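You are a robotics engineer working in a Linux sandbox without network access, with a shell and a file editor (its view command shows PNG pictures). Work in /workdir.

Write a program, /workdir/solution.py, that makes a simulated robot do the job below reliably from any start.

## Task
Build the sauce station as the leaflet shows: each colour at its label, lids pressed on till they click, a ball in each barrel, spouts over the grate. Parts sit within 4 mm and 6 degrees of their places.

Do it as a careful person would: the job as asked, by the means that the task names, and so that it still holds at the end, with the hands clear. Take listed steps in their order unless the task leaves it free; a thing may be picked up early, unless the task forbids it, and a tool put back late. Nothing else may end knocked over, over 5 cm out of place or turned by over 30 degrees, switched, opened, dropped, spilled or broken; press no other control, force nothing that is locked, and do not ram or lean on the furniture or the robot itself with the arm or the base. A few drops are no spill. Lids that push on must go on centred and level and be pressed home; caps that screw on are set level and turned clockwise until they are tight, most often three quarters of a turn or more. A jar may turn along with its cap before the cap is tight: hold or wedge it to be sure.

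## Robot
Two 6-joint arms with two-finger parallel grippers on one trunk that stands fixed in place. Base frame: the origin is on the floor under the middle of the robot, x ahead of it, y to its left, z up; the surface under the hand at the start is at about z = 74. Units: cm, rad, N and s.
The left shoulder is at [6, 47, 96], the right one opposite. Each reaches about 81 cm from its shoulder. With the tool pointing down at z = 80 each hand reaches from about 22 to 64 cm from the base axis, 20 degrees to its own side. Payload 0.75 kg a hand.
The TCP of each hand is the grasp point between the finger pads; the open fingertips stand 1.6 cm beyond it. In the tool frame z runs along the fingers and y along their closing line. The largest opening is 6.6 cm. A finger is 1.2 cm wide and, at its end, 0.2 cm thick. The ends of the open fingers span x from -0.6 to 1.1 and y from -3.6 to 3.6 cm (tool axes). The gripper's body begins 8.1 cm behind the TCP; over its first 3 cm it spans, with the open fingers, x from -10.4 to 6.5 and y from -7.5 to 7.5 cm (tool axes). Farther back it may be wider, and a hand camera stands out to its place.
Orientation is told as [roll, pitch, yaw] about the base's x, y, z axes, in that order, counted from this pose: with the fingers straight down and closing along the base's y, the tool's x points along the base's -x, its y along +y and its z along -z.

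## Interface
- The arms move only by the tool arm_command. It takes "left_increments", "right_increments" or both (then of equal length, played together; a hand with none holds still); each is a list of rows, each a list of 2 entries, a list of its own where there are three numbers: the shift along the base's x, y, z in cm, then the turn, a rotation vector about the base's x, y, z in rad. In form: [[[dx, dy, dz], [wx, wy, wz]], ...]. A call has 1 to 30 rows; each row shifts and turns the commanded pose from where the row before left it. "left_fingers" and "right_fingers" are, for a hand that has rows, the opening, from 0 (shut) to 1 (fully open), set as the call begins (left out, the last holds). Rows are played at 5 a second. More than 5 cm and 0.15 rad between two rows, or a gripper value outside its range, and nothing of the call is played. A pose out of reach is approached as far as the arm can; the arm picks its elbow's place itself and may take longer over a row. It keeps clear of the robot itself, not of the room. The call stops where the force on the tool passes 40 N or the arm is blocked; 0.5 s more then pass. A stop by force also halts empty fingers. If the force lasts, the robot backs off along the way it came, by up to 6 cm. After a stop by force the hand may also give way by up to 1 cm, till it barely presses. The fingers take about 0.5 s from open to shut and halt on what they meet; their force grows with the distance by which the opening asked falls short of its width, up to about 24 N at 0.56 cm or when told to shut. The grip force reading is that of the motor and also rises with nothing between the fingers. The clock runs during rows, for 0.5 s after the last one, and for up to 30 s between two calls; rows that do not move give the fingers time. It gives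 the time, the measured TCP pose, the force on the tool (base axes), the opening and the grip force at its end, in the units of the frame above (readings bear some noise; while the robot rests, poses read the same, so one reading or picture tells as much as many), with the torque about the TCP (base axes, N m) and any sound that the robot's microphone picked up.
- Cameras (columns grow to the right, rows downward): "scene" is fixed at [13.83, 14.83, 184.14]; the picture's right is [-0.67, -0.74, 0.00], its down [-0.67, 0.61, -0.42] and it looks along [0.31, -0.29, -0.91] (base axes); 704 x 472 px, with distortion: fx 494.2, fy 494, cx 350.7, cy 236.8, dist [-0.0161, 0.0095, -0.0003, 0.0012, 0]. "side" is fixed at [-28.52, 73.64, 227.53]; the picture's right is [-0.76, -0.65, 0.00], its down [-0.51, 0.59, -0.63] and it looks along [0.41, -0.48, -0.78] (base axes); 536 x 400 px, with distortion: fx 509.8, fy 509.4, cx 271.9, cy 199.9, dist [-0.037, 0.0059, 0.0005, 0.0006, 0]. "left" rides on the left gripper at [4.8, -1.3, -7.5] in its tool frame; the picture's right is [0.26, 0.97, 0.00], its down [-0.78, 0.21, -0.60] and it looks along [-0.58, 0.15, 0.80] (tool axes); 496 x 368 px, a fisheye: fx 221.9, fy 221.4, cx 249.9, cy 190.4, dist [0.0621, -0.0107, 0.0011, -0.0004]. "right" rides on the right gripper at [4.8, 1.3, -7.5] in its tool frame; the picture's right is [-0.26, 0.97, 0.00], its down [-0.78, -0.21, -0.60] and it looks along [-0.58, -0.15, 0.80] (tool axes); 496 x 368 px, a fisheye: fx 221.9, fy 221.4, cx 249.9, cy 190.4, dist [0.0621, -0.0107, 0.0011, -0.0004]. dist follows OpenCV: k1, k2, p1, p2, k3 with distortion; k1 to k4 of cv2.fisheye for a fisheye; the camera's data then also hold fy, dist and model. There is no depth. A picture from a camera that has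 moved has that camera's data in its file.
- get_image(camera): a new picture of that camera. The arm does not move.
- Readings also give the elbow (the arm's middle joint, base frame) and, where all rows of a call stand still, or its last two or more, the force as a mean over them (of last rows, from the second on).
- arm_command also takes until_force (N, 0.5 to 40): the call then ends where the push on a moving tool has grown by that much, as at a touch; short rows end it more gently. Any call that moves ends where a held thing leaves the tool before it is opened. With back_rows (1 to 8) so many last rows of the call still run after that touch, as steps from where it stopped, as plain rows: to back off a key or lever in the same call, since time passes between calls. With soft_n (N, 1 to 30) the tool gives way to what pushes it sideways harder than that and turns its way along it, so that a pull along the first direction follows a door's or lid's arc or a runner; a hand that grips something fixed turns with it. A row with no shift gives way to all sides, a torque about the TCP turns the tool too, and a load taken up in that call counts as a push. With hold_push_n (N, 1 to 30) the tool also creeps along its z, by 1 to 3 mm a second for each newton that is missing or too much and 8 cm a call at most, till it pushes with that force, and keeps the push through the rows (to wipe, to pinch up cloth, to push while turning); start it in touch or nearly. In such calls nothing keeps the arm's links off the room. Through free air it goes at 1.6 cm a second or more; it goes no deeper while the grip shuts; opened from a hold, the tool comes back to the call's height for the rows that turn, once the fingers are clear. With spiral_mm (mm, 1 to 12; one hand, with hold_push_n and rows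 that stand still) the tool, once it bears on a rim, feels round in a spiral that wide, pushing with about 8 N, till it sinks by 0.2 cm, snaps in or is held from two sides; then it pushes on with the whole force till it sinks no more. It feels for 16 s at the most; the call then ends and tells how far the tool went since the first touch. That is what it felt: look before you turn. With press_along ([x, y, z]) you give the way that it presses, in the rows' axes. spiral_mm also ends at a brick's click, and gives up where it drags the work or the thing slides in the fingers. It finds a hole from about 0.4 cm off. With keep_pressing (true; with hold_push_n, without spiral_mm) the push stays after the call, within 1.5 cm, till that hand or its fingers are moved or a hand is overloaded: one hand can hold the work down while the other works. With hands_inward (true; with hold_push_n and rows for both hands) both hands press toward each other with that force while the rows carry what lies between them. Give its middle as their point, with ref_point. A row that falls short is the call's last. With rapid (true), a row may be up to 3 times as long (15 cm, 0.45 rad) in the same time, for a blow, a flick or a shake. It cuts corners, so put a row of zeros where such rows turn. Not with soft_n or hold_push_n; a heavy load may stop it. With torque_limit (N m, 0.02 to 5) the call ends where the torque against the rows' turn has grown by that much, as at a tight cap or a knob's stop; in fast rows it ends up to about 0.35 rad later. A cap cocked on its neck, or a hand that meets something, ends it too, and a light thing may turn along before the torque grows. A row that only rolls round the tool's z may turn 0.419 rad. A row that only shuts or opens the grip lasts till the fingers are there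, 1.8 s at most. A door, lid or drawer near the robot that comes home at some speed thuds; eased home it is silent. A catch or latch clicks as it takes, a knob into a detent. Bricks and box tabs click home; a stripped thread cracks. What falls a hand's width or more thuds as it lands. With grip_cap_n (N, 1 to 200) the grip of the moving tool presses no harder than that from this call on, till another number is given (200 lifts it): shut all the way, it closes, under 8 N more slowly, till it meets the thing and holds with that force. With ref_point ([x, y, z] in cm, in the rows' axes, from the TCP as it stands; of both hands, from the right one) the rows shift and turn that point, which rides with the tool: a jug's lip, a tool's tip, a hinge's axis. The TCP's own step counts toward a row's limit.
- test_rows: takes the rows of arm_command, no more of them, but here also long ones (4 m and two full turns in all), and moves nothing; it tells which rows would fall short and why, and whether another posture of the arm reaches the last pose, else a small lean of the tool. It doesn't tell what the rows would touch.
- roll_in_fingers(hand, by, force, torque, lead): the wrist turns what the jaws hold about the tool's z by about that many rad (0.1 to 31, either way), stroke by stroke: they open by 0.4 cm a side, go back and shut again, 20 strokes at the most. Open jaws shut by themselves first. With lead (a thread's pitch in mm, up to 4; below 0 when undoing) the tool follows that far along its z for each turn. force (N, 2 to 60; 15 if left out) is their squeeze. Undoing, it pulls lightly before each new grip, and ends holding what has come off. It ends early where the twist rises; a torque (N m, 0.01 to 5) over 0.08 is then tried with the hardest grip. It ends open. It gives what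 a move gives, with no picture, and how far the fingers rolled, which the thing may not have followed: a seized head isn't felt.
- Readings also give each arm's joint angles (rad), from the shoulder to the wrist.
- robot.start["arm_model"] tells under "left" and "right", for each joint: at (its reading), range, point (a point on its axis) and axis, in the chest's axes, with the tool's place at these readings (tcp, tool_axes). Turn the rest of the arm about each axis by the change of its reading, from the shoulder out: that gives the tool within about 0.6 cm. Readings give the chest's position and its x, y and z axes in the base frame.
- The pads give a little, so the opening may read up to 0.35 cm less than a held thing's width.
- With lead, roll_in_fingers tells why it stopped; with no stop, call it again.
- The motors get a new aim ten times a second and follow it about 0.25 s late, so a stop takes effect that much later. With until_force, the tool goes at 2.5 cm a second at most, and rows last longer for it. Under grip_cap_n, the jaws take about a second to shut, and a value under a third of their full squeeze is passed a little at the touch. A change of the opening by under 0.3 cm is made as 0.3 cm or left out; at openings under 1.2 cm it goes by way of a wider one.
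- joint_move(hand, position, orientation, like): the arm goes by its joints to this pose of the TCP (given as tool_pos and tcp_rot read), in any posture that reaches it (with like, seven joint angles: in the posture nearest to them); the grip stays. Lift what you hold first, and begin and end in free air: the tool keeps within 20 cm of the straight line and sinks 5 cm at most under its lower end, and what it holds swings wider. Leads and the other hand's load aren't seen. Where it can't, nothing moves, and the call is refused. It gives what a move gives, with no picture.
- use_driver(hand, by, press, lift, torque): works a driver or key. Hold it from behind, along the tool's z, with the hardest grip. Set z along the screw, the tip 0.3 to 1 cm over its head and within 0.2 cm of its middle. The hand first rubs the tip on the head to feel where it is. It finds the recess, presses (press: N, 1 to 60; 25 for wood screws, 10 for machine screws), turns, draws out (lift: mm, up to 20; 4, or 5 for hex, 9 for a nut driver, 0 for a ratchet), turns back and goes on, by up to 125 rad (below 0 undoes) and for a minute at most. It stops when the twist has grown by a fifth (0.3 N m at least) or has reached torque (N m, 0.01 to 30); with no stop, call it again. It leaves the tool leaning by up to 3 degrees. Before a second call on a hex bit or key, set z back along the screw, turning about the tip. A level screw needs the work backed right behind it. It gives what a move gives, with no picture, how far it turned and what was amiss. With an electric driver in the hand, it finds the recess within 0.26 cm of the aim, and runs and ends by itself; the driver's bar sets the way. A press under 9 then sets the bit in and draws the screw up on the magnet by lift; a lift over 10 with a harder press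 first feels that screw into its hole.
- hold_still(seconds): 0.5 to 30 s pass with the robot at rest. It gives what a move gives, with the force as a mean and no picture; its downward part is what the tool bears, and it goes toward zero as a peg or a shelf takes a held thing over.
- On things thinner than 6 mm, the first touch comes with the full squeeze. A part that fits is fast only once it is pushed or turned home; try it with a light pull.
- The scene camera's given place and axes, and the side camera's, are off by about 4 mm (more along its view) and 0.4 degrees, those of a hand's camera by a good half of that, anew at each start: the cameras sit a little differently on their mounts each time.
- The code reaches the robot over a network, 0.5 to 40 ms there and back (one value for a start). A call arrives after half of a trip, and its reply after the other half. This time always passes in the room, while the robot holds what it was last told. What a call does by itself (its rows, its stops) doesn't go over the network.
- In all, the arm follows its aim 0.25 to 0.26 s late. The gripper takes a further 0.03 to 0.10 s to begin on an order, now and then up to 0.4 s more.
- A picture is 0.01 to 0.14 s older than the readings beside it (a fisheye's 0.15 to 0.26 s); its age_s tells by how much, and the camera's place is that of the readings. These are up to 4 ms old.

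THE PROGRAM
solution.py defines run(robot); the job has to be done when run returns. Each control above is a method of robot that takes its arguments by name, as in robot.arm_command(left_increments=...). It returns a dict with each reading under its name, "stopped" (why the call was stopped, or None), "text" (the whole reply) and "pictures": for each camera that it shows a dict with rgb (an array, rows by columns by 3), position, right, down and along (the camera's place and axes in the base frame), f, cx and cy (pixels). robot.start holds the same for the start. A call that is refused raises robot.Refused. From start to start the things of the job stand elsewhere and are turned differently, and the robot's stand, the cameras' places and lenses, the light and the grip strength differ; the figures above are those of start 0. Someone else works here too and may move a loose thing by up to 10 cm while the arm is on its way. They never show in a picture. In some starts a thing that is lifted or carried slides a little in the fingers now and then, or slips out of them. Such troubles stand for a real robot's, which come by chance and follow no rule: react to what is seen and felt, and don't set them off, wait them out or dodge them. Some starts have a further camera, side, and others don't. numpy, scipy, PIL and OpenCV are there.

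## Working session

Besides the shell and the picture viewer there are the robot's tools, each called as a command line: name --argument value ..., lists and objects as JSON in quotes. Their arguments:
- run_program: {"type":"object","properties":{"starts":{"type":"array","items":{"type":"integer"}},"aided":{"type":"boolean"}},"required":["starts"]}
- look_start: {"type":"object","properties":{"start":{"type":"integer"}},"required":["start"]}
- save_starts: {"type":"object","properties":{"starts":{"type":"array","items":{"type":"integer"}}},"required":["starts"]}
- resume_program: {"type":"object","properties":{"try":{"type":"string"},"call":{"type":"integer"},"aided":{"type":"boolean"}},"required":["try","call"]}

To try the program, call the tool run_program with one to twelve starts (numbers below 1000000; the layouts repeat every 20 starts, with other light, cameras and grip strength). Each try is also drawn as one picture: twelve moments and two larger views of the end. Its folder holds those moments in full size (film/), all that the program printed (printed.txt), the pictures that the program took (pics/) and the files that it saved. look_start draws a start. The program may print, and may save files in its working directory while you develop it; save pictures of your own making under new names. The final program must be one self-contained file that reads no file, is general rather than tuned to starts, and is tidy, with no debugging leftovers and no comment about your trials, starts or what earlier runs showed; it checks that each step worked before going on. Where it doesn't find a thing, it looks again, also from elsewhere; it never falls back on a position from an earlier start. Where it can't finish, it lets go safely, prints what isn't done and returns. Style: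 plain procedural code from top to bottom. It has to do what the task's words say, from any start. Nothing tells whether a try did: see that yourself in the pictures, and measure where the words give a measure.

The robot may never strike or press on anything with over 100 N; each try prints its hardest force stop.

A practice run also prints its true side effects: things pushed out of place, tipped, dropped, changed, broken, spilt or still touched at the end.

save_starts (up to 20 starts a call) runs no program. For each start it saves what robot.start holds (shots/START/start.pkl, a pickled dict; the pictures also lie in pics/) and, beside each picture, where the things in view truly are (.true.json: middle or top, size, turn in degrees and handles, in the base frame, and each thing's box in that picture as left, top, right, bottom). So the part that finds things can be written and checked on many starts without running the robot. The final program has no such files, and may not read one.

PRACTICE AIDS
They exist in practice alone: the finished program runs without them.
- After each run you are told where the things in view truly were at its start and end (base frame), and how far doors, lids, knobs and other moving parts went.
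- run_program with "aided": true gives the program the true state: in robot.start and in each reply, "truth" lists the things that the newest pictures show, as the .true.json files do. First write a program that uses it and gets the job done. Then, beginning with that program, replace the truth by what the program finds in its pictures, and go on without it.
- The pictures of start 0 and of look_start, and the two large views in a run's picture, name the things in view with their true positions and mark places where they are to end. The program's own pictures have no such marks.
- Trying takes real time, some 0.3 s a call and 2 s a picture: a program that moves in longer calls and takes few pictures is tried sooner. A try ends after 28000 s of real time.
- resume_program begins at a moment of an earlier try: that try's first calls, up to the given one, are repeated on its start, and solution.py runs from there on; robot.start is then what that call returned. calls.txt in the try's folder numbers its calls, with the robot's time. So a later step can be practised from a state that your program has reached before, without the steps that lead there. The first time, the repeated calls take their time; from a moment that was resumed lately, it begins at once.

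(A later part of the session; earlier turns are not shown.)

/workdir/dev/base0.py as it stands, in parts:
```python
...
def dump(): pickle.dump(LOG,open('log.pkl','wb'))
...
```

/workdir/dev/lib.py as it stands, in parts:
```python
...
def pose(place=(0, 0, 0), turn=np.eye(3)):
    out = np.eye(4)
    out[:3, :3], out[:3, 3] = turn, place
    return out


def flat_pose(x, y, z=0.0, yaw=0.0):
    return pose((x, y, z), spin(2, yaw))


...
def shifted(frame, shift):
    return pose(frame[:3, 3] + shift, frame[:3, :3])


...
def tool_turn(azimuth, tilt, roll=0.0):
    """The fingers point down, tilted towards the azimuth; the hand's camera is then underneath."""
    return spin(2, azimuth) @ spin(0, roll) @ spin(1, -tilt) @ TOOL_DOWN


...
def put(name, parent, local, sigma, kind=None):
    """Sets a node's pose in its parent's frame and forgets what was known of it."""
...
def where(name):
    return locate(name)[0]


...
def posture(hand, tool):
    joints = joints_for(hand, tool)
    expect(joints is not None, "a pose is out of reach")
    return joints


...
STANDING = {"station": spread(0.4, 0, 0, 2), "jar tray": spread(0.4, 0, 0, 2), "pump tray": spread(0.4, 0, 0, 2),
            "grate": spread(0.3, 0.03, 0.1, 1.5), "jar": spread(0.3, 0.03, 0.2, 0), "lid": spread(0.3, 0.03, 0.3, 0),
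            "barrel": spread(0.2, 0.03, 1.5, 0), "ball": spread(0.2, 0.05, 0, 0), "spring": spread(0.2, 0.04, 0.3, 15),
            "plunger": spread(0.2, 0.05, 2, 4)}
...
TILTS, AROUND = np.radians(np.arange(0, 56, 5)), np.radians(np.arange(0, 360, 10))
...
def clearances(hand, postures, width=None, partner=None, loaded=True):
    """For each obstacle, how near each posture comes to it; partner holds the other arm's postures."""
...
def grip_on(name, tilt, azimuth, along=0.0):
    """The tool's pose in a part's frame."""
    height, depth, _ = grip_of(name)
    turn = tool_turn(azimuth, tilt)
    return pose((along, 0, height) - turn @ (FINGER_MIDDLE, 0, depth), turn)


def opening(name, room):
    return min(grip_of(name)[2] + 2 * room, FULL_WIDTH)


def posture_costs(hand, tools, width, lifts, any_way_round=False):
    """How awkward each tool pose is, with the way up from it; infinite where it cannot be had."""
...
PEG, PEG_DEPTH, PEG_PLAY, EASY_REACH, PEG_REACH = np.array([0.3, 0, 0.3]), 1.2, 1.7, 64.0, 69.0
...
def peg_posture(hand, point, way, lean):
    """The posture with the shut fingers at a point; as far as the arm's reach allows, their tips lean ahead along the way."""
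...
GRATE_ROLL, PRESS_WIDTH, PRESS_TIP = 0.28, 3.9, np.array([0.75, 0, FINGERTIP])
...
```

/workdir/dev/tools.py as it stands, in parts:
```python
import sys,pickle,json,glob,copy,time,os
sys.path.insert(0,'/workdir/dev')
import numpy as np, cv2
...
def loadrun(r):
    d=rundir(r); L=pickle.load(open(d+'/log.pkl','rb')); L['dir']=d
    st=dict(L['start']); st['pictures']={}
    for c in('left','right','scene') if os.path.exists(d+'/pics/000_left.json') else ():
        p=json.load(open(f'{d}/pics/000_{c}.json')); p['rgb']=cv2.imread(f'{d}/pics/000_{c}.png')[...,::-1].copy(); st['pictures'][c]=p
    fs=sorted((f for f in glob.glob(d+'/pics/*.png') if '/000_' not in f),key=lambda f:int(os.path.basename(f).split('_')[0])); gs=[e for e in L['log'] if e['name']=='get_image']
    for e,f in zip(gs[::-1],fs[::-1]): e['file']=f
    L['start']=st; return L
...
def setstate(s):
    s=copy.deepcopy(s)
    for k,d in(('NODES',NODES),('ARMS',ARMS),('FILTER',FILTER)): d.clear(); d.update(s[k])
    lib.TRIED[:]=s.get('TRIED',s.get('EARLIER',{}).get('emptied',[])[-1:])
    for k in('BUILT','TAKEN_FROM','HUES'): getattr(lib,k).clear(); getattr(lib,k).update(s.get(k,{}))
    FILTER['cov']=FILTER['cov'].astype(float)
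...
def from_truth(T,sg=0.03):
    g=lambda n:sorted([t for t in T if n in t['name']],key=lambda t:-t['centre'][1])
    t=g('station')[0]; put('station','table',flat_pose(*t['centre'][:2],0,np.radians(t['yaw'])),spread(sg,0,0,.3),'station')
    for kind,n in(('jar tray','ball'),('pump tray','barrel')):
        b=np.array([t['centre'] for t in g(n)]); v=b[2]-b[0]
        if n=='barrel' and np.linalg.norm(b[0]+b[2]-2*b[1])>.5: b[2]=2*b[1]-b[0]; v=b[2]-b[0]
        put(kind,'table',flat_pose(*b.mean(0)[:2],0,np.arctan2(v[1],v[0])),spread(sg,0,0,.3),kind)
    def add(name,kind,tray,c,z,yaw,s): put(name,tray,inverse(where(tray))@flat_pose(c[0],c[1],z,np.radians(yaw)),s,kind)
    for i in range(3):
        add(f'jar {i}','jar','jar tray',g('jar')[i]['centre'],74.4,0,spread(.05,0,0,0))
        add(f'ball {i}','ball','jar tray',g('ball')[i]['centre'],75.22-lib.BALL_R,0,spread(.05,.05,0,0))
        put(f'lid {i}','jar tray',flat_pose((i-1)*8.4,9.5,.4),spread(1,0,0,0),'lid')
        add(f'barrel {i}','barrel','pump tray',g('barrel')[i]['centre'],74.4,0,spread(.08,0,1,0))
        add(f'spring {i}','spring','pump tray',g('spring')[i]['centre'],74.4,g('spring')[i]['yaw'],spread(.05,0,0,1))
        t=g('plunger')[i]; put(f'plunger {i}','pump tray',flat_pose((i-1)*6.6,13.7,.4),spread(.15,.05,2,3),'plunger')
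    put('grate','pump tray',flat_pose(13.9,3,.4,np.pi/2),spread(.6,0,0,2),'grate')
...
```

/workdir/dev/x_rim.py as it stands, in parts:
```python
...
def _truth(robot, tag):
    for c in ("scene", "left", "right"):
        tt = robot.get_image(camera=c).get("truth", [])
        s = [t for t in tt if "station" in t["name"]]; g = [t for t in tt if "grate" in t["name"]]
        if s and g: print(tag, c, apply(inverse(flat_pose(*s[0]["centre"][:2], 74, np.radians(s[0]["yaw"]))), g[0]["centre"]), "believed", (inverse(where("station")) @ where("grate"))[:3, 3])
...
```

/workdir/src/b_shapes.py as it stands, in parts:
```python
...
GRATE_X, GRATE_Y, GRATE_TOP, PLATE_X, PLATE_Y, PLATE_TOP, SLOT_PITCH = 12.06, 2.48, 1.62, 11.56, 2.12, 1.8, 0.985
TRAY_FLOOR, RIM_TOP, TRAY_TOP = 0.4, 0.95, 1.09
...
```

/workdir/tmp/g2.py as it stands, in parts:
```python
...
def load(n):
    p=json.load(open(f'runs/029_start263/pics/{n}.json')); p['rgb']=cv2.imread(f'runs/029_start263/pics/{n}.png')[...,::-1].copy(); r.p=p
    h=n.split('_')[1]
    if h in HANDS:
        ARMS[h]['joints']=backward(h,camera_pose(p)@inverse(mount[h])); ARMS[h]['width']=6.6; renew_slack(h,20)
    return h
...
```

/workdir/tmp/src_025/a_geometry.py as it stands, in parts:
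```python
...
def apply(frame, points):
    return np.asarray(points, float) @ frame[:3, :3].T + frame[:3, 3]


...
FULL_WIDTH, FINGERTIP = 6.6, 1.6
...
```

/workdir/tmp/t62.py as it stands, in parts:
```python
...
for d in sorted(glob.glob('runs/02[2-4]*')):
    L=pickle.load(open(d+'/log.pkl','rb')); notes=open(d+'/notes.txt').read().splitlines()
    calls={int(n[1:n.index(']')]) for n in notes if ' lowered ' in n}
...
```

```bash
cd /workdir && grep -h "not where it was" runs/0*/printed.txt | sed 's/mishap [0-9]* //' | awk '{print $1}' | sort | uniq -c; ls -d runs/0*_start* | wc -l; grep -l "grate is not where" runs/0*/printed.txt; ls dev/x_*; sed -n 1,40p src/b_shapes.py; grep -n "def hand_balls" -A32 src/*.py
```

```text
      3 Not
      6 Stopped
     37 ball
     47 barrel
      1 grate
     14 jar
      6 lid
      2 plunger
     11 spring
121
runs/022_start162/printed.txt
dev/x_bore.py
dev/x_drop.py
dev/x_far.py
dev/x_grate.py
dev/x_noise.py
dev/x_relay.py
dev/x_rim.py
dev/x_slide.py
dev/x_survey.py


# ---------------------------------------------------------------- the kit's shapes

# Each part has its origin at its foot and z along its axis; the station's front is its -y.
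BLOCK_X, BLOCK_FRONT, BLOCK_BACK, BLOCK_FOOT, BLOCK_TOP = 13.52, -1.1, 7.64, 0.23, 6.56
HOLE_PITCH, HOLE_Y, HOLE_R, HOLE_MOUTH, HOLE_FLOOR = 8.6, 3.13, 2.87, 2.92, 1.2
APRON_X, APRON_FRONT, APRON_TOP = 13.47, -7.6, 1.56
RECESS_X, RECESS_FRONT, RECESS_BACK, RECESS_FLOOR = 12.2, -7.19, -1.81, 1.2
LABEL_X, LABEL_LOW, LABEL_HIGH = 3.47, 3.51, 6.02
JAR_R, JAR_BORE, JAR_TOP = 2.75, 2.44, 9.9
LID_R, LID_HOLE, LID_PLUG, LID_RIM, LID_TOP = 2.86, 1.25, 2.35, 0.6, 1.56
TUBE_R, NECK_R, FLANGE_R, FLANGE_LOW, FLANGE_HIGH, BARREL_TOP = 1.19, 1.2, 1.8, 9.81, 10.19, 11.98
BORE_R, BORE_MOUTH, BORE_CHAMFER = 0.86, 0.94, 0.12
BALL_R, BALL_SEAT, TUBE_TIP_R, ROD_TIP_R = 0.75, 2.0, 1.08, 0.68
COIL_R, WIRE_R, COIL_LOW, COIL_HIGH, SPRING_TOP = 1.53, 0.12, 0.26, 4.1, 4.42
ROD_R, HEAD_R, HEAD_LOW, HEAD_TOP, CROWN_R, CROWN_LOW = 0.77, 1.79, 7.6, 9.57, 1.51, 9.17
SPOUT_R, SPOUT_Z, SPOUT_BEND, BEND_Z, SPOUT_END, SPOUT_END_Z = 0.43, 8.56, 6.6, 8.2, 7.63, 6.75
GRATE_X, GRATE_Y, GRATE_TOP, PLATE_X, PLATE_Y, PLATE_TOP, SLOT_PITCH = 12.06, 2.48, 1.62, 11.56, 2.12, 1.8, 0.985
TRAY_FLOOR, RIM_TOP, TRAY_TOP = 0.4, 0.95, 1.09
JAR_TRAY_X, JAR_TRAY_NEAR, JAR_TRAY_FAR, SEAT_PITCH = 13.32, -4.89, 24.04, 7.0
PUMP_TRAY_LEFT, PUMP_TRAY_RIGHT, PUMP_TRAY_NEAR, PUMP_TRAY_FAR = -9.38, 17.25, -11.88, 17.88
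SOCKET_PITCH, SOCKET_TOP, BARREL_SOCKET_R, ROD_SOCKET_R, ROD_SOCKET_Y = 6.6, 3.85, 1.67, 1.26, 13.82
TIP_BACK, TIP_FRONT, TIP_THICK, PAD_BACK, PAD_GAP, EDGE_FRONT, EDGE_THICK = -0.13, 0.83, 0.23, -1.26, 0.32, 1.46, 1.57


def curve(points, radius=0.0):
    """One edge; with a radius, the two outlines of a tube round it."""
    points = np.asarray(points, float)
    rows = np.c_[(points[1:] + points[:-1]) / 2, np.diff(points, axis=0), np.full(len(points) - 1, radius)]
    return np.r_[rows, rows * [1, 1, 1, -1, -1, -1, 1]] if radius else rows


def line(start, end, count, radius=0.0):
    return curve(np.linspace(start, end, count + 1), radius)


def ring(r, z, count, x=0.0, y=0.0, radius=0.0):
    angles, r = np.linspace(0, 2 * np.pi, count + 1), r / np.cos(np.pi / count)
    return curve(np.c_[x + r * np.cos(angles), y + r * np.sin(angles), np.full(count + 1, z)], radius)
src/a_geometry.py:129:def hand_balls(hand, width):
src/a_geometry.py-130-    """The gripper as rows of [x, y, z, radius] in the tool frame."""
src/a_geometry.py-131-    finger = ((1.4, 0.33, 0.33, 0.17, 0.2), (0.95, 0.3, 0.4, 0.28, 0.28), (0.35, 0.25, 0.45, 0.45, 0.4),
src/a_geometry.py-132-              (-0.45, 0.2, 0.55, 0.7, 0.55), (-1.5, 0.1, 0.7, 0.95, 0.75), (-2.8, 0, 1.0, 1.4, 1.1),
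src/a_geometry.py-133-              (-4.3, 0, 1.2, 1.9, 1.5), (-6.2, 0, 1.2, 2.0, 1.6))
src/a_geometry.py-134-    balls = [(middle + x * half, side * (width / 2 + y), z, size)
src/a_geometry.py-135-             for side in (-1, 1) for x in (-1, 0, 1) for z, middle, half, y, size in finger]
src/a_geometry.py-136-    balls += [(x, y, -8.6, 1.5) for x in (-1.3, 1.3) for y in np.linspace(-6.4, 6.4, 7)]
src/a_geometry.py-137-    balls += [(5.4, -1.3 if hand == "left" else 1.3, -8.2, 1.4), (3.8, 0, -10, 1.3), (0, 0, -12, 4), (0, 0, -16, 4)]
src/a_geometry.py-138-    balls += [(x, y, -11.5, 2.6) for x in (-5.5, -9) for y in (-1.3, 1.3)]
src/a_geometry.py-139-    return np.array(balls)
src/a_geometry.py-140-
src/a_geometry.py-141-
src/a_geometry.py-142-def arm_balls(hand, joints):
src/a_geometry.py-143-    _, points, _ = forward(hand, joints)
src/a_geometry.py-144-    middles = np.r_[np.linspace(points[1], points[2], 7), np.linspace(points[2], points[3], 9)]
src/a_geometry.py-145-    return np.c_[middles, np.full(len(middles), 3.8)]
```

```bash
cd /workdir && cat > tmp/g3.py <<'E'
import sys; sys.path.insert(0,'/workdir/dev')
from tools import *
seen={}
for d in sorted(glob.glob('runs/02[3-8]_start*')+glob.glob('runs/030_start*'))[::-1]:
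    lay=int(d.split('start')[-1])%20
    if lay in seen or not os.path.exists(d+'/notes.txt') or not os.path.exists(d+'/log.pkl'): continue
    ls=[l for l in open(d+'/notes.txt') if 'plan grate' in l]
    if not ls: continue
    c=int(ls[0][1:ls[0].index(']')])
    L=loadrun(d); es=[e for e in L['log'] if e['name']=='get_image' and e['call']<=c]
    if not es: continue
    seen[lay]=es[-1]['state']
pickle.dump(seen,open('tmp/grate_states.pkl','wb')); print(sorted(seen))
E
./py tmp/g3.py; cat dev/x_grate.py; cat dev/x_rim.py | head -40
```

```text
[0, 1, 2, 3, 4, 5, 6, 8, 9, 10, 11, 12, 14, 16, 17, 19]
STEPS = STEPS[:1]
STEPS = STEPS[:1]
_job = run; _SHIFT = [0]; _over = over_seat; _letgo = let_go
def over_seat(kind, hole, gap, turn=0.0):
    return shifted(_over(kind, hole, gap, turn), _SHIFT[0] * where("station")[:3, 0])
def let_go(robot, hand, name):
    _letgo(robot, hand, name); _SHIFT[0] = 0
def _truth(robot, tag):
    for c in ("scene", "left", "right"):
        tt = robot.get_image(camera=c).get("truth", [])
        s = [t for t in tt if "station" in t["name"]]; g = [t for t in tt if "grate" in t["name"]]
        if s and g: print(tag, c, apply(inverse(flat_pose(*s[0]["centre"][:2], 74, np.radians(s[0]["yaw"]))), g[0]["centre"]), "believed", (inverse(where("station")) @ where("grate"))[:3, 3])
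def run(robot):
    _SHIFT[0] = float(np.random.default_rng(int(robot.start["pictures"]["scene"]["rgb"].sum())).choice([-2.5, -0.8, -0.45, 0.45, 0.8, 2.5]))
    print("shift", _SHIFT[0])
    _job(robot)
    _truth(robot, "end")
```

```bash
cd /workdir && cat > tmp/g4.py <<'E'
import sys; sys.path.insert(0,'/workdir/dev')
from tools import *
S=pickle.load(open('tmp/grate_states.pkl','rb'))
def best(maxalong=10.8):
    name='grate'; hand='right'
    ways = np.array(list(product(TILTS - 0.35, np.arange(-maxalong,maxalong+.1,1.2))))
    grips = [grip_on(name, tilt, azimuth, along * np.cos(azimuth)) for tilt, along in ways for azimuth in (0,np.pi)]
    picks=posture_costs(hand, where(name) @ grips, opening(name, .8), (0, 2.5, 5), False).reshape(len(ways), -1).min(1)
    ok=np.isfinite(picks)
    if not ok.any(): return '  none  '
    i=np.argmin(picks+0.15*ways[:,1]**2+2*ways[:,0]**2)
    return f'{ways[i,1]:5.1f}/{np.degrees(ways[i,0]):3.0f}'
for lay in map(int,sys.argv[1:]):
    setstate(S[lay]); print('layout',lay,where('pump tray')[:3,3])
    for y in (5.3,3,0.7):
        row=[]
        for x in (11,11.8,12.6,13.4,14.2):
            put('grate','pump tray',flat_pose(x,y,.4,np.pi/2),STANDING['grate']); row.append(best())
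        print(y,' | '.join(row),flush=True)
E
(./py tmp/g4.py 3 0 5 > tmp/o1.txt &  ./py tmp/g4.py 9 10 2 > tmp/o2.txt; wait); cat tmp/o1.txt tmp/o2.txt
```

```text
layout 3 [ 44.73 -30.65  73.82]
5.3   none   |   none   |   none   |  -2.4/-10 |  -0.0/ -0
3   none   |   none   |   none   |  -6.0/ 15 |  -0.0/-15
0.7   none   |   none   | -10.8/ 10 |  -3.6/ 15 |   2.4/-15
layout 0 [ 44.58 -37.45  73.96]
5.3   none   |   none   |   none   |  -8.4/ 15 |   1.2/  5
3   none   |   none   |   none   |  -6.0/ 15 |  -0.0/-15
0.7   none   |   none   | -10.8/ 10 |  -4.8/ 10 |   2.4/-15
layout 5 [ 55.25 -27.47  73.92]
5.3   none   |   none   |   none   |  -8.4/ 15 |  -0.0/ -0
3   none   |   none   |   none   |  -6.0/ 15 |   1.2/ -5
0.7 -10.8/ 20 | -10.8/ 20 |  -3.6/ 20 |  -3.6/ 15 |  -3.6/ 15
layout 9 [ 40.69 -39.49  73.87]
5.3  -2.4/ -0 |  -2.4/ -0 |  -2.4/ -0 |  -2.4/ -0 |  -2.4/ -0
3  -0.0/ -0 |  -0.0/  5 |  -0.0/ -0 |  -1.2/-10 |  -0.0/ -0
0.7   2.4/  5 |   2.4/  5 |   1.2/-10 |   1.2/-10 |   1.2/-10
layout 10 [ 38.14 -32.    73.96]
5.3   none   |   none   |   none   |  -2.4/-10 |  -0.0/ -0
3   none   |   none   |   none   |  -7.2/ 10 |  -0.0/-15
0.7   none   |   none   |   none   |  -4.8/ 10 |   2.4/-15
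layout 2 [ 48.36 -33.96  73.97]
5.3   none   |   none   |   none   |  -2.4/-10 |  -0.0/ -0
3   none   |   none   |   none   |  -6.0/ 15 |  -0.0/-15
0.7   none   |   none   | -10.8/ 10 |  -4.8/ 10 |   2.4/-15
```

```bash
cd /workdir && cat > tmp/g5.py <<'E'
import sys; sys.path.insert(0,'/workdir/dev')
from tools import *
S=pickle.load(open('tmp/grate_states.pkl','rb'))
for lay in map(int,sys.argv[1:]):
    setstate(S[lay]); print('layout',lay,where('pump tray')[:3,3])
    for x in (10.8,11.8,12.8):
      for y in (-3.7,1,2,3,4,5):
        put('grate','pump tray',flat_pose(x,3,.4,np.pi/2),STANDING['grate']); T=where('pump tray'); row=[]
        h=TRAY_FLOOR+0.9+FINGERTIP-PEG[2]
        start=np.array([x-GRATE_Y-1.3,y,h]); end=np.array([13.9-GRATE_Y-.6,y,h])
        for lean in (-.25,-.45,-.6,-.75):
            try:
                pts=apply(T,[start+(0,0,z) for z in (0,2,4,6,8,10)]+[end])
                g=clearances('right',[peg_posture('right',p,T[:3,0],lean) for p in pts],0); gg=g.pop('grate')[0]; t=g.pop('table').min()
                k=min(g,key=lambda k:g[k].min()); row.append(f'{g[k].min():5.2f} {k[:9]:9s} g{gg:4.1f} t{t:4.1f}')
            except Mishap: row.append('no IK'.ljust(27))
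        print(x,y,' | '.join(row))
E
./py tmp/g5.py 3 5; grep -n "def tool_turn" -A6 src/a_geometry.py; grep -n "^FINGERTIP\|FINGERTIP =" src/*.py; sed -n 80,100p src/b_shapes.py
```

```text
layout 3 [ 44.73 -30.65  73.82]
10.8 -3.7 -0.41 barrel 2  g 0.5 t 0.9 | -0.46 barrel 2  g 0.4 t 0.9 | -0.23 barrel 2  g 0.2 t 1.0 |  0.16 barrel 2  g 0.1 t 1.0
10.8 1 -2.40 barrel 2  g 0.5 t 0.9 | -1.73 barrel 2  g 0.4 t 0.9 | -1.48 pump tray g 0.2 t 1.0 | -1.42 pump tray g 0.1 t 1.0
10.8 2 -2.03 barrel 2  g 0.5 t 0.9 | -1.51 barrel 2  g 0.4 t 0.9 | -0.89 barrel 2  g 0.2 t 1.0 | -0.83 barrel 2  g 0.1 t 1.0
10.8 3 -1.09 barrel 2  g 0.5 t 0.9 | -1.26 barrel 2  g 0.4 t 0.9 | -0.50 barrel 2  g 0.2 t 1.0 | -0.24 barrel 2  g 0.1 t 1.1
10.8 4 -0.51 plunger 2 g 0.5 t 0.9 | -0.54 plunger 2 g 0.4 t 0.9 | -0.18 barrel 2  g 0.2 t 1.0 |  0.42 barrel 2  g 0.1 t 1.1
10.8 5 -1.04 plunger 2 g 0.5 t 0.9 | -1.02 plunger 2 g 0.4 t 0.9 | -0.39 plunger 2 g 0.2 t 1.0 | -0.02 plunger 2 g 0.1 t 1.1
11.8 -3.7 -0.42 barrel 2  g 0.5 t 0.9 | -0.18 barrel 2  g 0.4 t 0.9 |  0.25 barrel 2  g 0.2 t 1.0 |  0.51 surroundi g 0.1 t 1.0
11.8 1 -1.74 barrel 2  g 0.5 t 0.9 | -0.92 barrel 2  g 0.4 t 0.9 | -0.94 pump tray g 0.2 t 1.0 | -1.02 pump tray g 0.1 t 1.1
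11.8 2 -1.64 barrel 2  g 0.5 t 0.9 | -0.97 barrel 2  g 0.4 t 0.9 | -0.43 barrel 2  g 0.3 t 1.0 | -0.36 barrel 2  g 0.1 t 1.1
11.8 3 -1.44 barrel 2  g 0.5 t 0.9 | -0.57 barrel 2  g 0.4 t 0.9 | -0.30 barrel 2  g 0.3 t 1.0 |  0.50 barrel 2  g 0.1 t 1.1
11.8 4 -0.58 plunger 2 g 0.5 t 0.9 | -0.28 barrel 2  g 0.4 t 0.9 |  0.18 barrel 2  g 0.3 t 1.0 |  0.53 surroundi g 0.1 t 1.1
11.8 5 -1.10 plunger 2 g 0.5 t 0.9 | -0.15 plunger 2 g 0.4 t 0.9 |  0.52 plunger 2 g 0.3 t 1.0 |  0.53 surroundi g 0.1 t 1.1
12.8 -3.7 -0.16 barrel 2  g 0.5 t 0.9 |  0.37 barrel 2  g 0.4 t 0.9 |  0.94 barrel 2  g 0.2 t 1.0 |  0.51 surroundi g 0.1 t 1.1
12.8 1 -1.64 barrel 2  g 0.5 t 0.9 | -0.56 barrel 2  g 0.4 t 0.9 | -0.15 barrel 2  g 0.3 t 1.0 | -0.21 barrel 2  g 0.1 t 1.1
12.8 2 -1.63 barrel 2  g 0.5 t 0.9 | -0.55 barrel 2  g 0.4 t 0.9 |  0.11 barrel 2  g 0.3 t 1.0 |  0.28 barrel 2  g 0.1 t 1.1
12.8 3 -1.20 barrel 2  g 0.5 t 0.9 | -0.54 barrel 2  g 0.4 t 0.9 |  0.30 barrel 2  g 0.3 t 1.0 |  0.53 surroundi g 0.1 t 1.1
12.8 4 -0.36 barrel 2  g 0.5 t 0.9 | -0.11 barrel 2  g 0.4 t 0.9 |  0.78 barrel 2  g 0.3 t 1.0 |  0.53 surroundi g 0.1 t 1.1
12.8 5 -0.18 plunger 2 g 0.5 t 0.9 |  0.71 barrel 2  g 0.4 t 0.9 |  1.42 plunger 2 g 0.3 t 1.0 |  0.53 surroundi g 0.1 t 1.1
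layout 5 [ 55.25 -27.47  73.92]
10.8 -3.7 -0.43 barrel 2  g 0.5 t 0.9 | -0.48 barrel 2  g 0.4 t 0.9 | -0.26 barrel 2  g 0.2 t 1.0 |  0.13 barrel 2  g 0.1 t 1.0
10.8 1 -2.39 barrel 2  g 0.5 t 0.9 | -1.80 barrel 2  g 0.4 t 0.9 | -1.47 pump tray g 0.2 t 1.0 | -1.42 pump tray g 0.1 t 1.1
10.8 2 -2.05 barrel 2  g 0.5 t 0.9 | -1.57 barrel 2  g 0.4 t 0.9 | -0.95 barrel 2  g 0.2 t 1.0 | -0.83 barrel 2  g 0.1 t 1.1
10.8 3 -1.10 barrel 2  g 0.5 t 0.9 | -1.28 barrel 2  g 0.4 t 0.9 | -0.53 barrel 2  g 0.2 t 1.0 | -0.28 barrel 2  g 0.1 t 1.1
10.8 4 -0.58 barrel 2  g 0.5 t 0.9 | -0.60 plunger 2 g 0.4 t 0.9 | -0.19 plunger 2 g 0.2 t 1.0 |  0.38 barrel 2  g 0.1 t 1.1
10.8 5 -0.99 plunger 2 g 0.5 t 0.9 | -1.00 plunger 2 g 0.4 t 0.9 | -0.40 plunger 2 g 0.2 t 1.0 | -0.08 plunger 2 g 0.1 t 1.1
11.8 -3.7 -0.43 barrel 2  g 0.5 t 0.9 | -0.21 barrel 2  g 0.4 t 0.9 |  0.22 barrel 2  g 0.2 t 1.0 |  0.50 surroundi g 0.1 t 1.1
11.8 1 -1.81 barrel 2  g 0.5 t 0.9 | -0.92 barrel 2  g 0.4 t 0.9 | -0.94 pump tray g 0.3 t 1.0 | -1.02 pump tray g 0.1 t 1.1
11.8 2 -1.65 barrel 2  g 0.5 t 0.9 | -1.03 barrel 2  g 0.4 t 0.9 | -0.48 barrel 2  g 0.3 t 1.0 | -0.36 barrel 2  g 0.1 t 1.1
11.8 3 -1.42 barrel 2  g 0.5 t 0.9 | -0.61 barrel 2  g 0.4 t 0.9 | -0.32 barrel 2  g 0.3 t 1.0 |  0.45 barrel 2  g 0.1 t 1.1
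11.8 4 -0.64 plunger 2 g 0.5 t 0.9 | -0.28 barrel 2  g 0.4 t 0.9 |  0.15 barrel 2  g 0.3 t 1.0 |  0.52 surroundi g 0.1 t 1.1
11.8 5 -1.08 plunger 2 g 0.5 t 0.9 | -0.16 plunger 2 g 0.4 t 0.9 |  0.46 plunger 2 g 0.3 t 1.0 |  0.49 plunger 2 g 0.1 t 1.1
12.8 -3.7 -0.18 barrel 2  g 0.5 t 0.9 |  0.34 barrel 2  g 0.4 t 0.9 |  0.90 barrel 2  g 0.3 t 1.0 |  0.50 surroundi g 0.1 t 1.1
12.8 1 -1.64 barrel 2  g 0.5 t 0.9 | -0.56 barrel 2  g 0.4 t 0.9 | -0.21 barrel 2  g 0.3 t 1.0 | -0.26 barrel 2  g 0.1 t 1.1
12.8 2 -1.64 barrel 2  g 0.5 t 0.9 | -0.56 barrel 2  g 0.4 t 0.9 |  0.06 barrel 2  g 0.3 t 1.0 |  0.23 barrel 2  g 0.1 t 1.1
12.8 3 -1.24 barrel 2  g 0.5 t 0.9 | -0.55 barrel 2  g 0.4 t 0.9 |  0.25 barrel 2  g 0.3 t 1.0 |  0.52 surroundi g 0.1 t 1.1
12.8 4 -0.43 barrel 2  g 0.5 t 0.9 | -0.14 barrel 2  g 0.4 t 0.9 |  0.73 barrel 2  g 0.3 t 1.0 |  0.52 surroundi g 0.1 t 1.1
12.8 5 -0.19 plunger 2 g 0.5 t 0.9 |  0.67 barrel 2  g 0.4 t 0.9 |  1.38 plunger 2 g 0.3 t 1.0 |  0.52 surroundi g 0.1 t 1.1
120:def tool_turn(azimuth, tilt, roll=0.0):
121-    """The fingers point down, tilted towards the azimuth; the hand's camera is then underneath."""
122-    return spin(2, azimuth) @ spin(0, roll) @ spin(1, -tilt) @ TOOL_DOWN
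123-
124-
125-def bearing(hand, point):
126-    return np.arctan2(point[1] - SHOULDER[hand][1], point[0] - SHOULDER[hand][0])
src/a_geometry.py:90:FULL_WIDTH, FINGERTIP = 6.6, 1.6


def pump_tray_shape():
    sockets = [(x, y, r, 0, SOCKET_TOP) for x in (-SOCKET_PITCH, 0, SOCKET_PITCH)
               for y, r in ((0, BARREL_SOCKET_R), (ROD_SOCKET_Y, ROD_SOCKET_R))]
    edges = rectangle(PUMP_TRAY_LEFT, PUMP_TRAY_RIGHT, PUMP_TRAY_NEAR, PUMP_TRAY_FAR, TRAY_TOP, 1.2, (30, 30))
    for x, y, r, _, top in sockets:
        edges += [ring(r, top, 18, x, y), ring(r, TRAY_FLOOR, 18, x, y), wall(r, TRAY_FLOOR + 0.2, top - 0.2, 5, x, y)]
    return shape(edges, cylinders=sockets)


def spring_shape():
    turns = np.linspace(0, 7, 155)
    heights = np.interp(turns, (0, 1, 6, 7), (WIRE_R, COIL_LOW, COIL_HIGH, SPRING_TOP - WIRE_R))
    wire = np.c_[COIL_R * np.cos(2 * np.pi * turns), COIL_R * np.sin(2 * np.pi * turns), heights]
    return shape([curve(wire[first:first + 23], WIRE_R) for first in range(0, 154, 22)],
                 cylinders=[(0, 0, COIL_R + WIRE_R, 0, SPRING_TOP)], mouths=[(0, 0, COIL_R - WIRE_R, SPRING_TOP)])


def fingers_shape():
    """The outline of the fully open fingers as their own camera sees it."""
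```

```bash
cd /workdir && cat > tmp/g6.py <<'E'
import sys; sys.path.insert(0,'/workdir/dev')
from tools import *
S=pickle.load(open('tmp/grate_states.pkl','rb'))
hand='right'
for lay in map(int,sys.argv[1:]):
    setstate(S[lay]); print('layout',lay,where('pump tray')[:3,3])
    for x in (10.8,11.8,12.8):
        put('grate','pump tray',flat_pose(x,3,.4,np.pi/2),STANDING['grate']); T=where('pump tray')
        opts=list(product((3,4,5),(-.6,-.3,0,.3,.6),TILTS[3:10]))
        st=[pose((x-GRATE_Y-1.5,y,TRAY_FLOOR+.8)-tool_turn(np.pi+a,t)@PRESS_TIP,tool_turn(np.pi+a,t)) for y,a,t in opts]
        c=posture_costs(hand,T@st,0,(0,5,13))
        i=c.argmin(); 
        if not np.isfinite(c[i]): print(x,'none'); continue
        tools=[shifted(T@st[i],(0,0,z)) for z in range(0,14)]+[shifted(T@st[i],(14.1-x+.6)*T[:3,0])]
        g=clearances(hand,[posture(hand,t) for t in tools],0); gg=g.pop('grate')[0]; t=g.pop('table').min()
        # standoff: travel until the model touches the grate
        ds=np.arange(0,1.6,.1); gs=clearances(hand,[posture(hand,shifted(T@st[i],d*T[:3,0])) for d in ds],0)['grate']
        print(x,np.round(opts[i],2),round(c[i],1),'n',np.isfinite(c).sum(),{k:round(v.min(),2) for k,v in g.items() if v.min()<1.3},'grate',round(gg,2),'table',round(t,2),'touch after',ds[np.argmax(gs<0)].round(1))
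E
./py tmp/g6.py 0 1 2 3 4 5 6 8 10 11 12 14 16 17 19
```

```text
layout 0 [ 44.58 -37.45  73.96]
10.8 [5.   0.   0.79] 8.7 n 12 {'barrel 2': np.float64(0.95), 'plunger 2': np.float64(0.11), 'surroundings': np.float64(-0.24)} grate 0.08 table 0.81 touch after 0.3
11.8 [5.   0.   0.61] 5.9 n 30 {'barrel 2': np.float64(0.94), 'plunger 2': np.float64(0.58)} grate 0.37 table 0.82 touch after 0.5
12.8 [5.   0.   0.44] 3.6 n 49 {'barrel 2': np.float64(0.9), 'plunger 2': np.float64(1.03)} grate 0.67 table 0.82 touch after 0.8
layout 1 [ 41.34 -30.89  73.97]
10.8 [5.   0.   0.79] 8.5 n 12 {'barrel 2': np.float64(0.88), 'plunger 2': np.float64(0.09), 'surroundings': np.float64(-0.24)} grate 0.08 table 0.81 touch after 0.3
11.8 [5.   0.   0.61] 5.6 n 28 {'barrel 2': np.float64(0.88), 'plunger 2': np.float64(0.6)} grate 0.37 table 0.82 touch after 0.5
12.8 [5.   0.   0.44] 3.3 n 52 {'barrel 2': np.float64(0.83), 'plunger 2': np.float64(1.09)} grate 0.67 table 0.82 touch after 0.8
layout 2 [ 48.36 -33.96  73.97]
10.8 [5.   0.   0.79] 8.2 n 12 {'barrel 2': np.float64(0.95), 'plunger 2': np.float64(0.15), 'surroundings': np.float64(-0.24)} grate 0.08 table 0.81 touch after 0.3
11.8 [5.   0.   0.61] 5.5 n 30 {'barrel 2': np.float64(0.95), 'plunger 2': np.float64(0.64)} grate 0.37 table 0.82 touch after 0.5
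12.8 [5.   0.   0.44] 3.3 n 54 {'barrel 2': np.float64(0.9), 'plunger 2': np.float64(1.06)} grate 0.67 table 0.82 touch after 0.8
layout 3 [ 44.73 -30.65  73.82]
10.8 [5.   0.   0.79] 8.1 n 12 {'barrel 2': np.float64(0.99), 'plunger 2': np.float64(0.18), 'surroundings': np.float64(-0.24)} grate 0.08 table 0.81 touch after 0.3
11.8 [5.   0.   0.61] 5.3 n 31 {'barrel 2': np.float64(0.98), 'plunger 2': np.float64(0.68)} grate 0.37 table 0.82 touch after 0.5
12.8 [5.   0.   0.44] 3.2 n 56 {'barrel 2': np.float64(0.94), 'plunger 2': np.float64(1.11)} grate 0.67 table 0.82 touch after 0.8
layout 4 [ 46.95 -33.16  73.92]
10.8 [5.   0.   0.79] 8.2 n 12 {'barrel 2': np.float64(0.93), 'plunger 2': np.float64(0.12), 'surroundings': np.float64(-0.25)} grate 0.08 table 0.81 touch after 0.3
11.8 [5.   0.   0.61] 5.4 n 29 {'barrel 2': np.float64(0.92), 'plunger 2': np.float64(0.62)} grate 0.37 table 0.82 touch after 0.5
12.8 [5.   0.   0.44] 3.2 n 55 {'barrel 2': np.float64(0.88), 'plunger 2': np.float64(1.08)} grate 0.67 table 0.82 touch after 0.8
layout 5 [ 55.25 -27.47  73.92]
10.8 [5.   0.   0.79] 8.4 n 9 {'barrel 2': np.float64(0.94), 'plunger 2': np.float64(0.11), 'surroundings': np.float64(-0.24)} grate 0.08 table 0.81 touch after 0.3
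11.8 [5.   0.   0.61] 5.5 n 27 {'barrel 2': np.float64(0.94), 'plunger 2': np.float64(0.61)} grate 0.37 table 0.82 touch after 0.5
12.8 [5.   0.   0.44] 3.2 n 52 {'barrel 2': np.float64(0.89), 'plunger 2': np.float64(1.07)} grate 0.67 table 0.82 touch after 0.8
layout 6 [ 48.63 -36.4   73.98]
10.8 [5.   0.   0.79] 8.2 n 12 {'barrel 2': np.float64(0.97), 'plunger 2': np.float64(0.1), 'surroundings': np.float64(-0.24)} grate 0.08 table 0.81 touch after 0.3
11.8 [5.   0.   0.61] 5.5 n 31 {'barrel 2': np.float64(0.96), 'plunger 2': np.float64(0.61)} grate 0.37 table 0.82 touch after 0.5
12.8 [5.   0.   0.44] 3.3 n 55 {'barrel 2': np.float64(0.92), 'plunger 2': np.float64(1.1)} grate 0.67 table 0.82 touch after 0.8
layout 8 [ 41.47 -33.04  74.  ]
10.8 [5.  0.  0.7] 8.1 n 12 {'barrel 2': np.float64(0.65), 'plunger 2': np.float64(-0.0), 'surroundings': np.float64(1.19)} grate 0.22 table 0.81 touch after 0.4
11.8 [5.   0.   0.61] 5.4 n 31 {'barrel 2': np.float64(0.96), 'plunger 2': np.float64(0.66)} grate 0.37 table 0.82 touch after 0.5
12.8 [5.   0.   0.44] 3.2 n 55 {'barrel 2': np.float64(0.92), 'plunger 2': np.float64(1.11)} grate 0.67 table 0.82 touch after 0.8
layout 10 [ 38.14 -32.    73.96]
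10.8 [5.   0.   0.79] 8.6 n 12 {'barrel 2': np.float64(0.96), 'plunger 2': np.float64(0.16), 'surroundings': np.float64(-0.24)} grate 0.08 table 0.81 touch after 0.3
11.8 [5.   0.   0.61] 5.6 n 31 {'barrel 2': np.float64(0.95), 'plunger 2': np.float64(0.66)} grate 0.37 table 0.82 touch after 0.5
12.8 [5.   0.   0.44] 3.4 n 55 {'barrel 2': np.float64(0.91), 'plunger 2': np.float64(1.11)} grate 0.67 table 0.82 touch after 0.8
layout 11 [ 41.48 -33.45  74.02]
10.8 [5.  0.  0.7] 7.8 n 14 {'barrel 2': np.float64(0.71), 'plunger 2': np.float64(0.06), 'surroundings': np.float64(1.19)} grate 0.22 table 0.81 touch after 0.4
11.8 [5.   0.   0.61] 5.2 n 31 {'barrel 2': np.float64(1.02), 'plunger 2': np.float64(0.72)} grate 0.37 table 0.82 touch after 0.5
12.8 [5.   0.   0.44] 3.1 n 56 {'barrel 2': np.float64(0.98), 'plunger 2': np.float64(1.17)} grate 0.67 table 0.82 touch after 0.8
layout 12 [ 44.86 -30.71  73.84]
10.8 [5.  0.  0.7] 8.0 n 12 {'barrel 2': np.float64(0.65), 'plunger 2': np.float64(0.01), 'surroundings': np.float64(1.19)} grate 0.22 table 0.81 touch after 0.4
11.8 [5.   0.   0.61] 5.3 n 31 {'barrel 2': np.float64(0.97), 'plunger 2': np.float64(0.64)} grate 0.37 table 0.82 touch after 0.5
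12.8 [5.   0.   0.44] 3.1 n 56 {'barrel 2': np.float64(0.92), 'plunger 2': np.float64(1.16)} grate 0.67 table 0.82 touch after 0.8
layout 14 [ 39.98 -32.2   73.91]
10.8 [5.   0.   0.79] 8.5 n 12 {'barrel 2': np.float64(0.94), 'plunger 2': np.float64(0.1), 'surroundings': np.float64(-0.24)} grate 0.08 table 0.81 touch after 0.3
11.8 [5.   0.   0.61] 5.5 n 29 {'barrel 2': np.float64(0.93), 'plunger 2': np.float64(0.61)} grate 0.37 table 0.82 touch after 0.5
12.8 [5.   0.   0.44] 3.2 n 55 {'barrel 2': np.float64(0.89), 'plunger 2': np.float64(1.07)} grate 0.67 table 0.82 touch after 0.8
layout 16 [ 45.19 -31.    74.11]
10.8 [4.   0.   0.79] 7.5 n 13 {'pump tray': np.float64(1.03), 'plunger 2': np.float64(0.78), 'surroundings': np.float64(-0.24)} grate 0.08 table 0.81 touch after 0.3
11.8 [4.   0.   0.61] 5.5 n 28 {'pump tray': np.float64(1.28), 'barrel 2': np.float64(0.94), 'plunger 2': np.float64(1.01)} grate 0.37 table 0.82 touch after 0.5
12.8 [5.   0.   0.52] 3.9 n 42 {} grate 0.52 table 0.82 touch after 0.7
layout 17 [ 42.08 -29.51  73.94]
10.8 [5.  0.  0.7] 7.8 n 13 {'barrel 2': np.float64(0.67), 'plunger 2': np.float64(0.07), 'surroundings': np.float64(1.19)} grate 0.22 table 0.81 touch after 0.4
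11.8 [5.   0.   0.52] 5.1 n 31 {'barrel 2': np.float64(0.63), 'plunger 2': np.float64(0.6)} grate 0.52 table 0.82 touch after 0.7
12.8 [5.   0.   0.44] 3.2 n 56 {'barrel 2': np.float64(0.94), 'plunger 2': np.float64(1.2)} grate 0.67 table 0.82 touch after 0.8
layout 19 [ 48.19 -30.84  73.91]
10.8 [5.   0.   0.79] 8.2 n 12 {'barrel 2': np.float64(0.95), 'plunger 2': np.float64(0.15), 'surroundings': np.float64(-0.25)} grate 0.08 table 0.81 touch after 0.3
11.8 [5.   0.   0.61] 5.5 n 30 {'barrel 2': np.float64(0.94), 'plunger 2': np.float64(0.65)} grate 0.37 table 0.82 touch after 0.5
12.8 [5.   0.   0.44] 3.3 n 55 {'barrel 2': np.float64(0.9), 'plunger 2': np.float64(1.09)} grate 0.67 table 0.82 touch after 0.8
```

```bash
cd /workdir && cat build.py; ls dev; cat dev/harness.py 2>/dev/null | head -90; cat dev/ed.py
```

```text
import sys,glob,re
# build.py [final] [extra files...]: joins src/*.py; lines that end in '#dev' are left out of the final file
final='final' in sys.argv; extra=[a for a in sys.argv[1:] if a.endswith('.py')]
t=''.join(open(f).read() for f in sorted(glob.glob('src/*.py')))
if final: t=''.join(l for l in t.splitlines(True) if not l.rstrip().endswith('#dev'))
else:
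    open('dev/lib.py','w').write(t+'\ndef note(*a):\n    if VERBOSE[0]: print(*a)\nVERBOSE=[False]\n')
    t+=''.join('\n'+open(f).read() for f in extra)+open('dev/harness.py').read()
if 'lib' not in sys.argv: open('solution.py','w').write(t)
compile(t,'solution.py','exec')
ba.py
ba2.py
base0.py
calls.py
cases.py
crop.py
dims.py
ed.py
ends.py
fit0.py
geo.py
harness.py
heard.py
kin.py
lib.py
mock.py
mont.py
moves.py
n.sh
see.py
slips.py
t9.py
tools.py
verify.py
vgrate.py
x_bore.py
x_drop.py
x_far.py
x_grate.py
x_noise.py
x_relay.py
x_rim.py
x_slide.py
x_survey.py


# ================================================================ development only
import pickle as _pickle, time as _time, traceback as _tb, copy as _copy
LOG = []
_T0 = _time.time()
_main = run
_out = []
def _state():
    return _copy.deepcopy(dict(NODES=NODES, ARMS=ARMS, FILTER={"cov": FILTER["cov"].astype(np.float32)}, BUILT=BUILT, TAKEN_FROM=TAKEN_FROM, TRIED=TRIED, HUES={k: [np.median(v, 0)] for k, v in HUES.items()}))
def _resume(robot, folder, call):
    """State as it was before the picture `call`; resume with that call's number."""
    st = [e for e in _pickle.load(open(f"/workdir/runs/{folder}/log.pkl", "rb"))["log"] if e["call"] == call][0]["state"]
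    for k, v in st.items(): globals()[k].clear(); (globals()[k].extend if k == "TRIED" else globals()[k].update)(v)
    FILTER["cov"] = FILTER["cov"].astype(float); _Proxy.calls = call
def note(*a):
    s = " ".join(np.array2string(np.asarray(x), precision=2, suppress_small=True, max_line_width=200) if isinstance(x, (np.ndarray, np.floating, float)) else str([None if y is None else round(float(y), 2) for y in x]) if isinstance(x, list) else str(x) for x in a)
    _out.append(f"[{_Proxy.calls}] {s}")
class _Proxy:
    calls = 0
    def __init__(self, robot): self._r = robot; self.start = robot.start; self.Refused = robot.Refused
    def __getattr__(self, name):
        f = getattr(self._r, name)
        def g(**kw):
            st = _state() if name == "get_image" else {h: _copy.deepcopy(ARMS[h]) for h in ARMS}
            r = f(**kw); _Proxy.calls += 1
            keep = {k: v for k, v in r.items() if k != "pictures"}
            if name == "get_image": keep["pictures"] = {c: {k: v for k, v in p.items() if k != "rgb"} for c, p in r["pictures"].items()}
            LOG.append(dict(call=_Proxy.calls, name=name, args=kw, reply=keep, state=st))
            if r.get("stopped"): note("STOPPED", r["stopped"])
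            return r
        return g
def run(robot):
    np.set_printoptions(precision=2, suppress=True, linewidth=200)
    try:
        _main(_Proxy(robot))
    except Exception:
        _out.append(_tb.format_exc()); print(_tb.format_exc()[-600:])
    _pickle.dump(dict(log=LOG, start={k: v for k, v in robot.start.items() if k != "pictures"}, end=_state()), open("log.pkl", "wb"))
    open("notes.txt", "w").write("\n".join(_out) + "\n")
    print("calls", _Proxy.calls, "real", round(_time.time() - _T0), "cpu", round(_time.process_time()))
def sub(f,a,b,n=1):
    f='/workdir/src/'+f+'.py' if '/' not in f else f
    t=open(f).read(); assert a in t,(f,a); assert n==0 or t.count(a)==n,(f,a,t.count(a)); open(f,'w').write(t.replace(a,b))
def swap(f,name,new):
    """replace a whole top-level function"""
    import re
    f='/workdir/src/'+f+'.py'; t=open(f).read(); a=t.index('def '+name+'('); m=re.search(r'\n\n\n(?=\S)',t[a:]); b=a+m.start()+1 if m else len(t)
    open(f,'w').write(t[:a]+new.strip('\n')+'\n'+t[b:] if new else t[:a]+t[b+2:])
```

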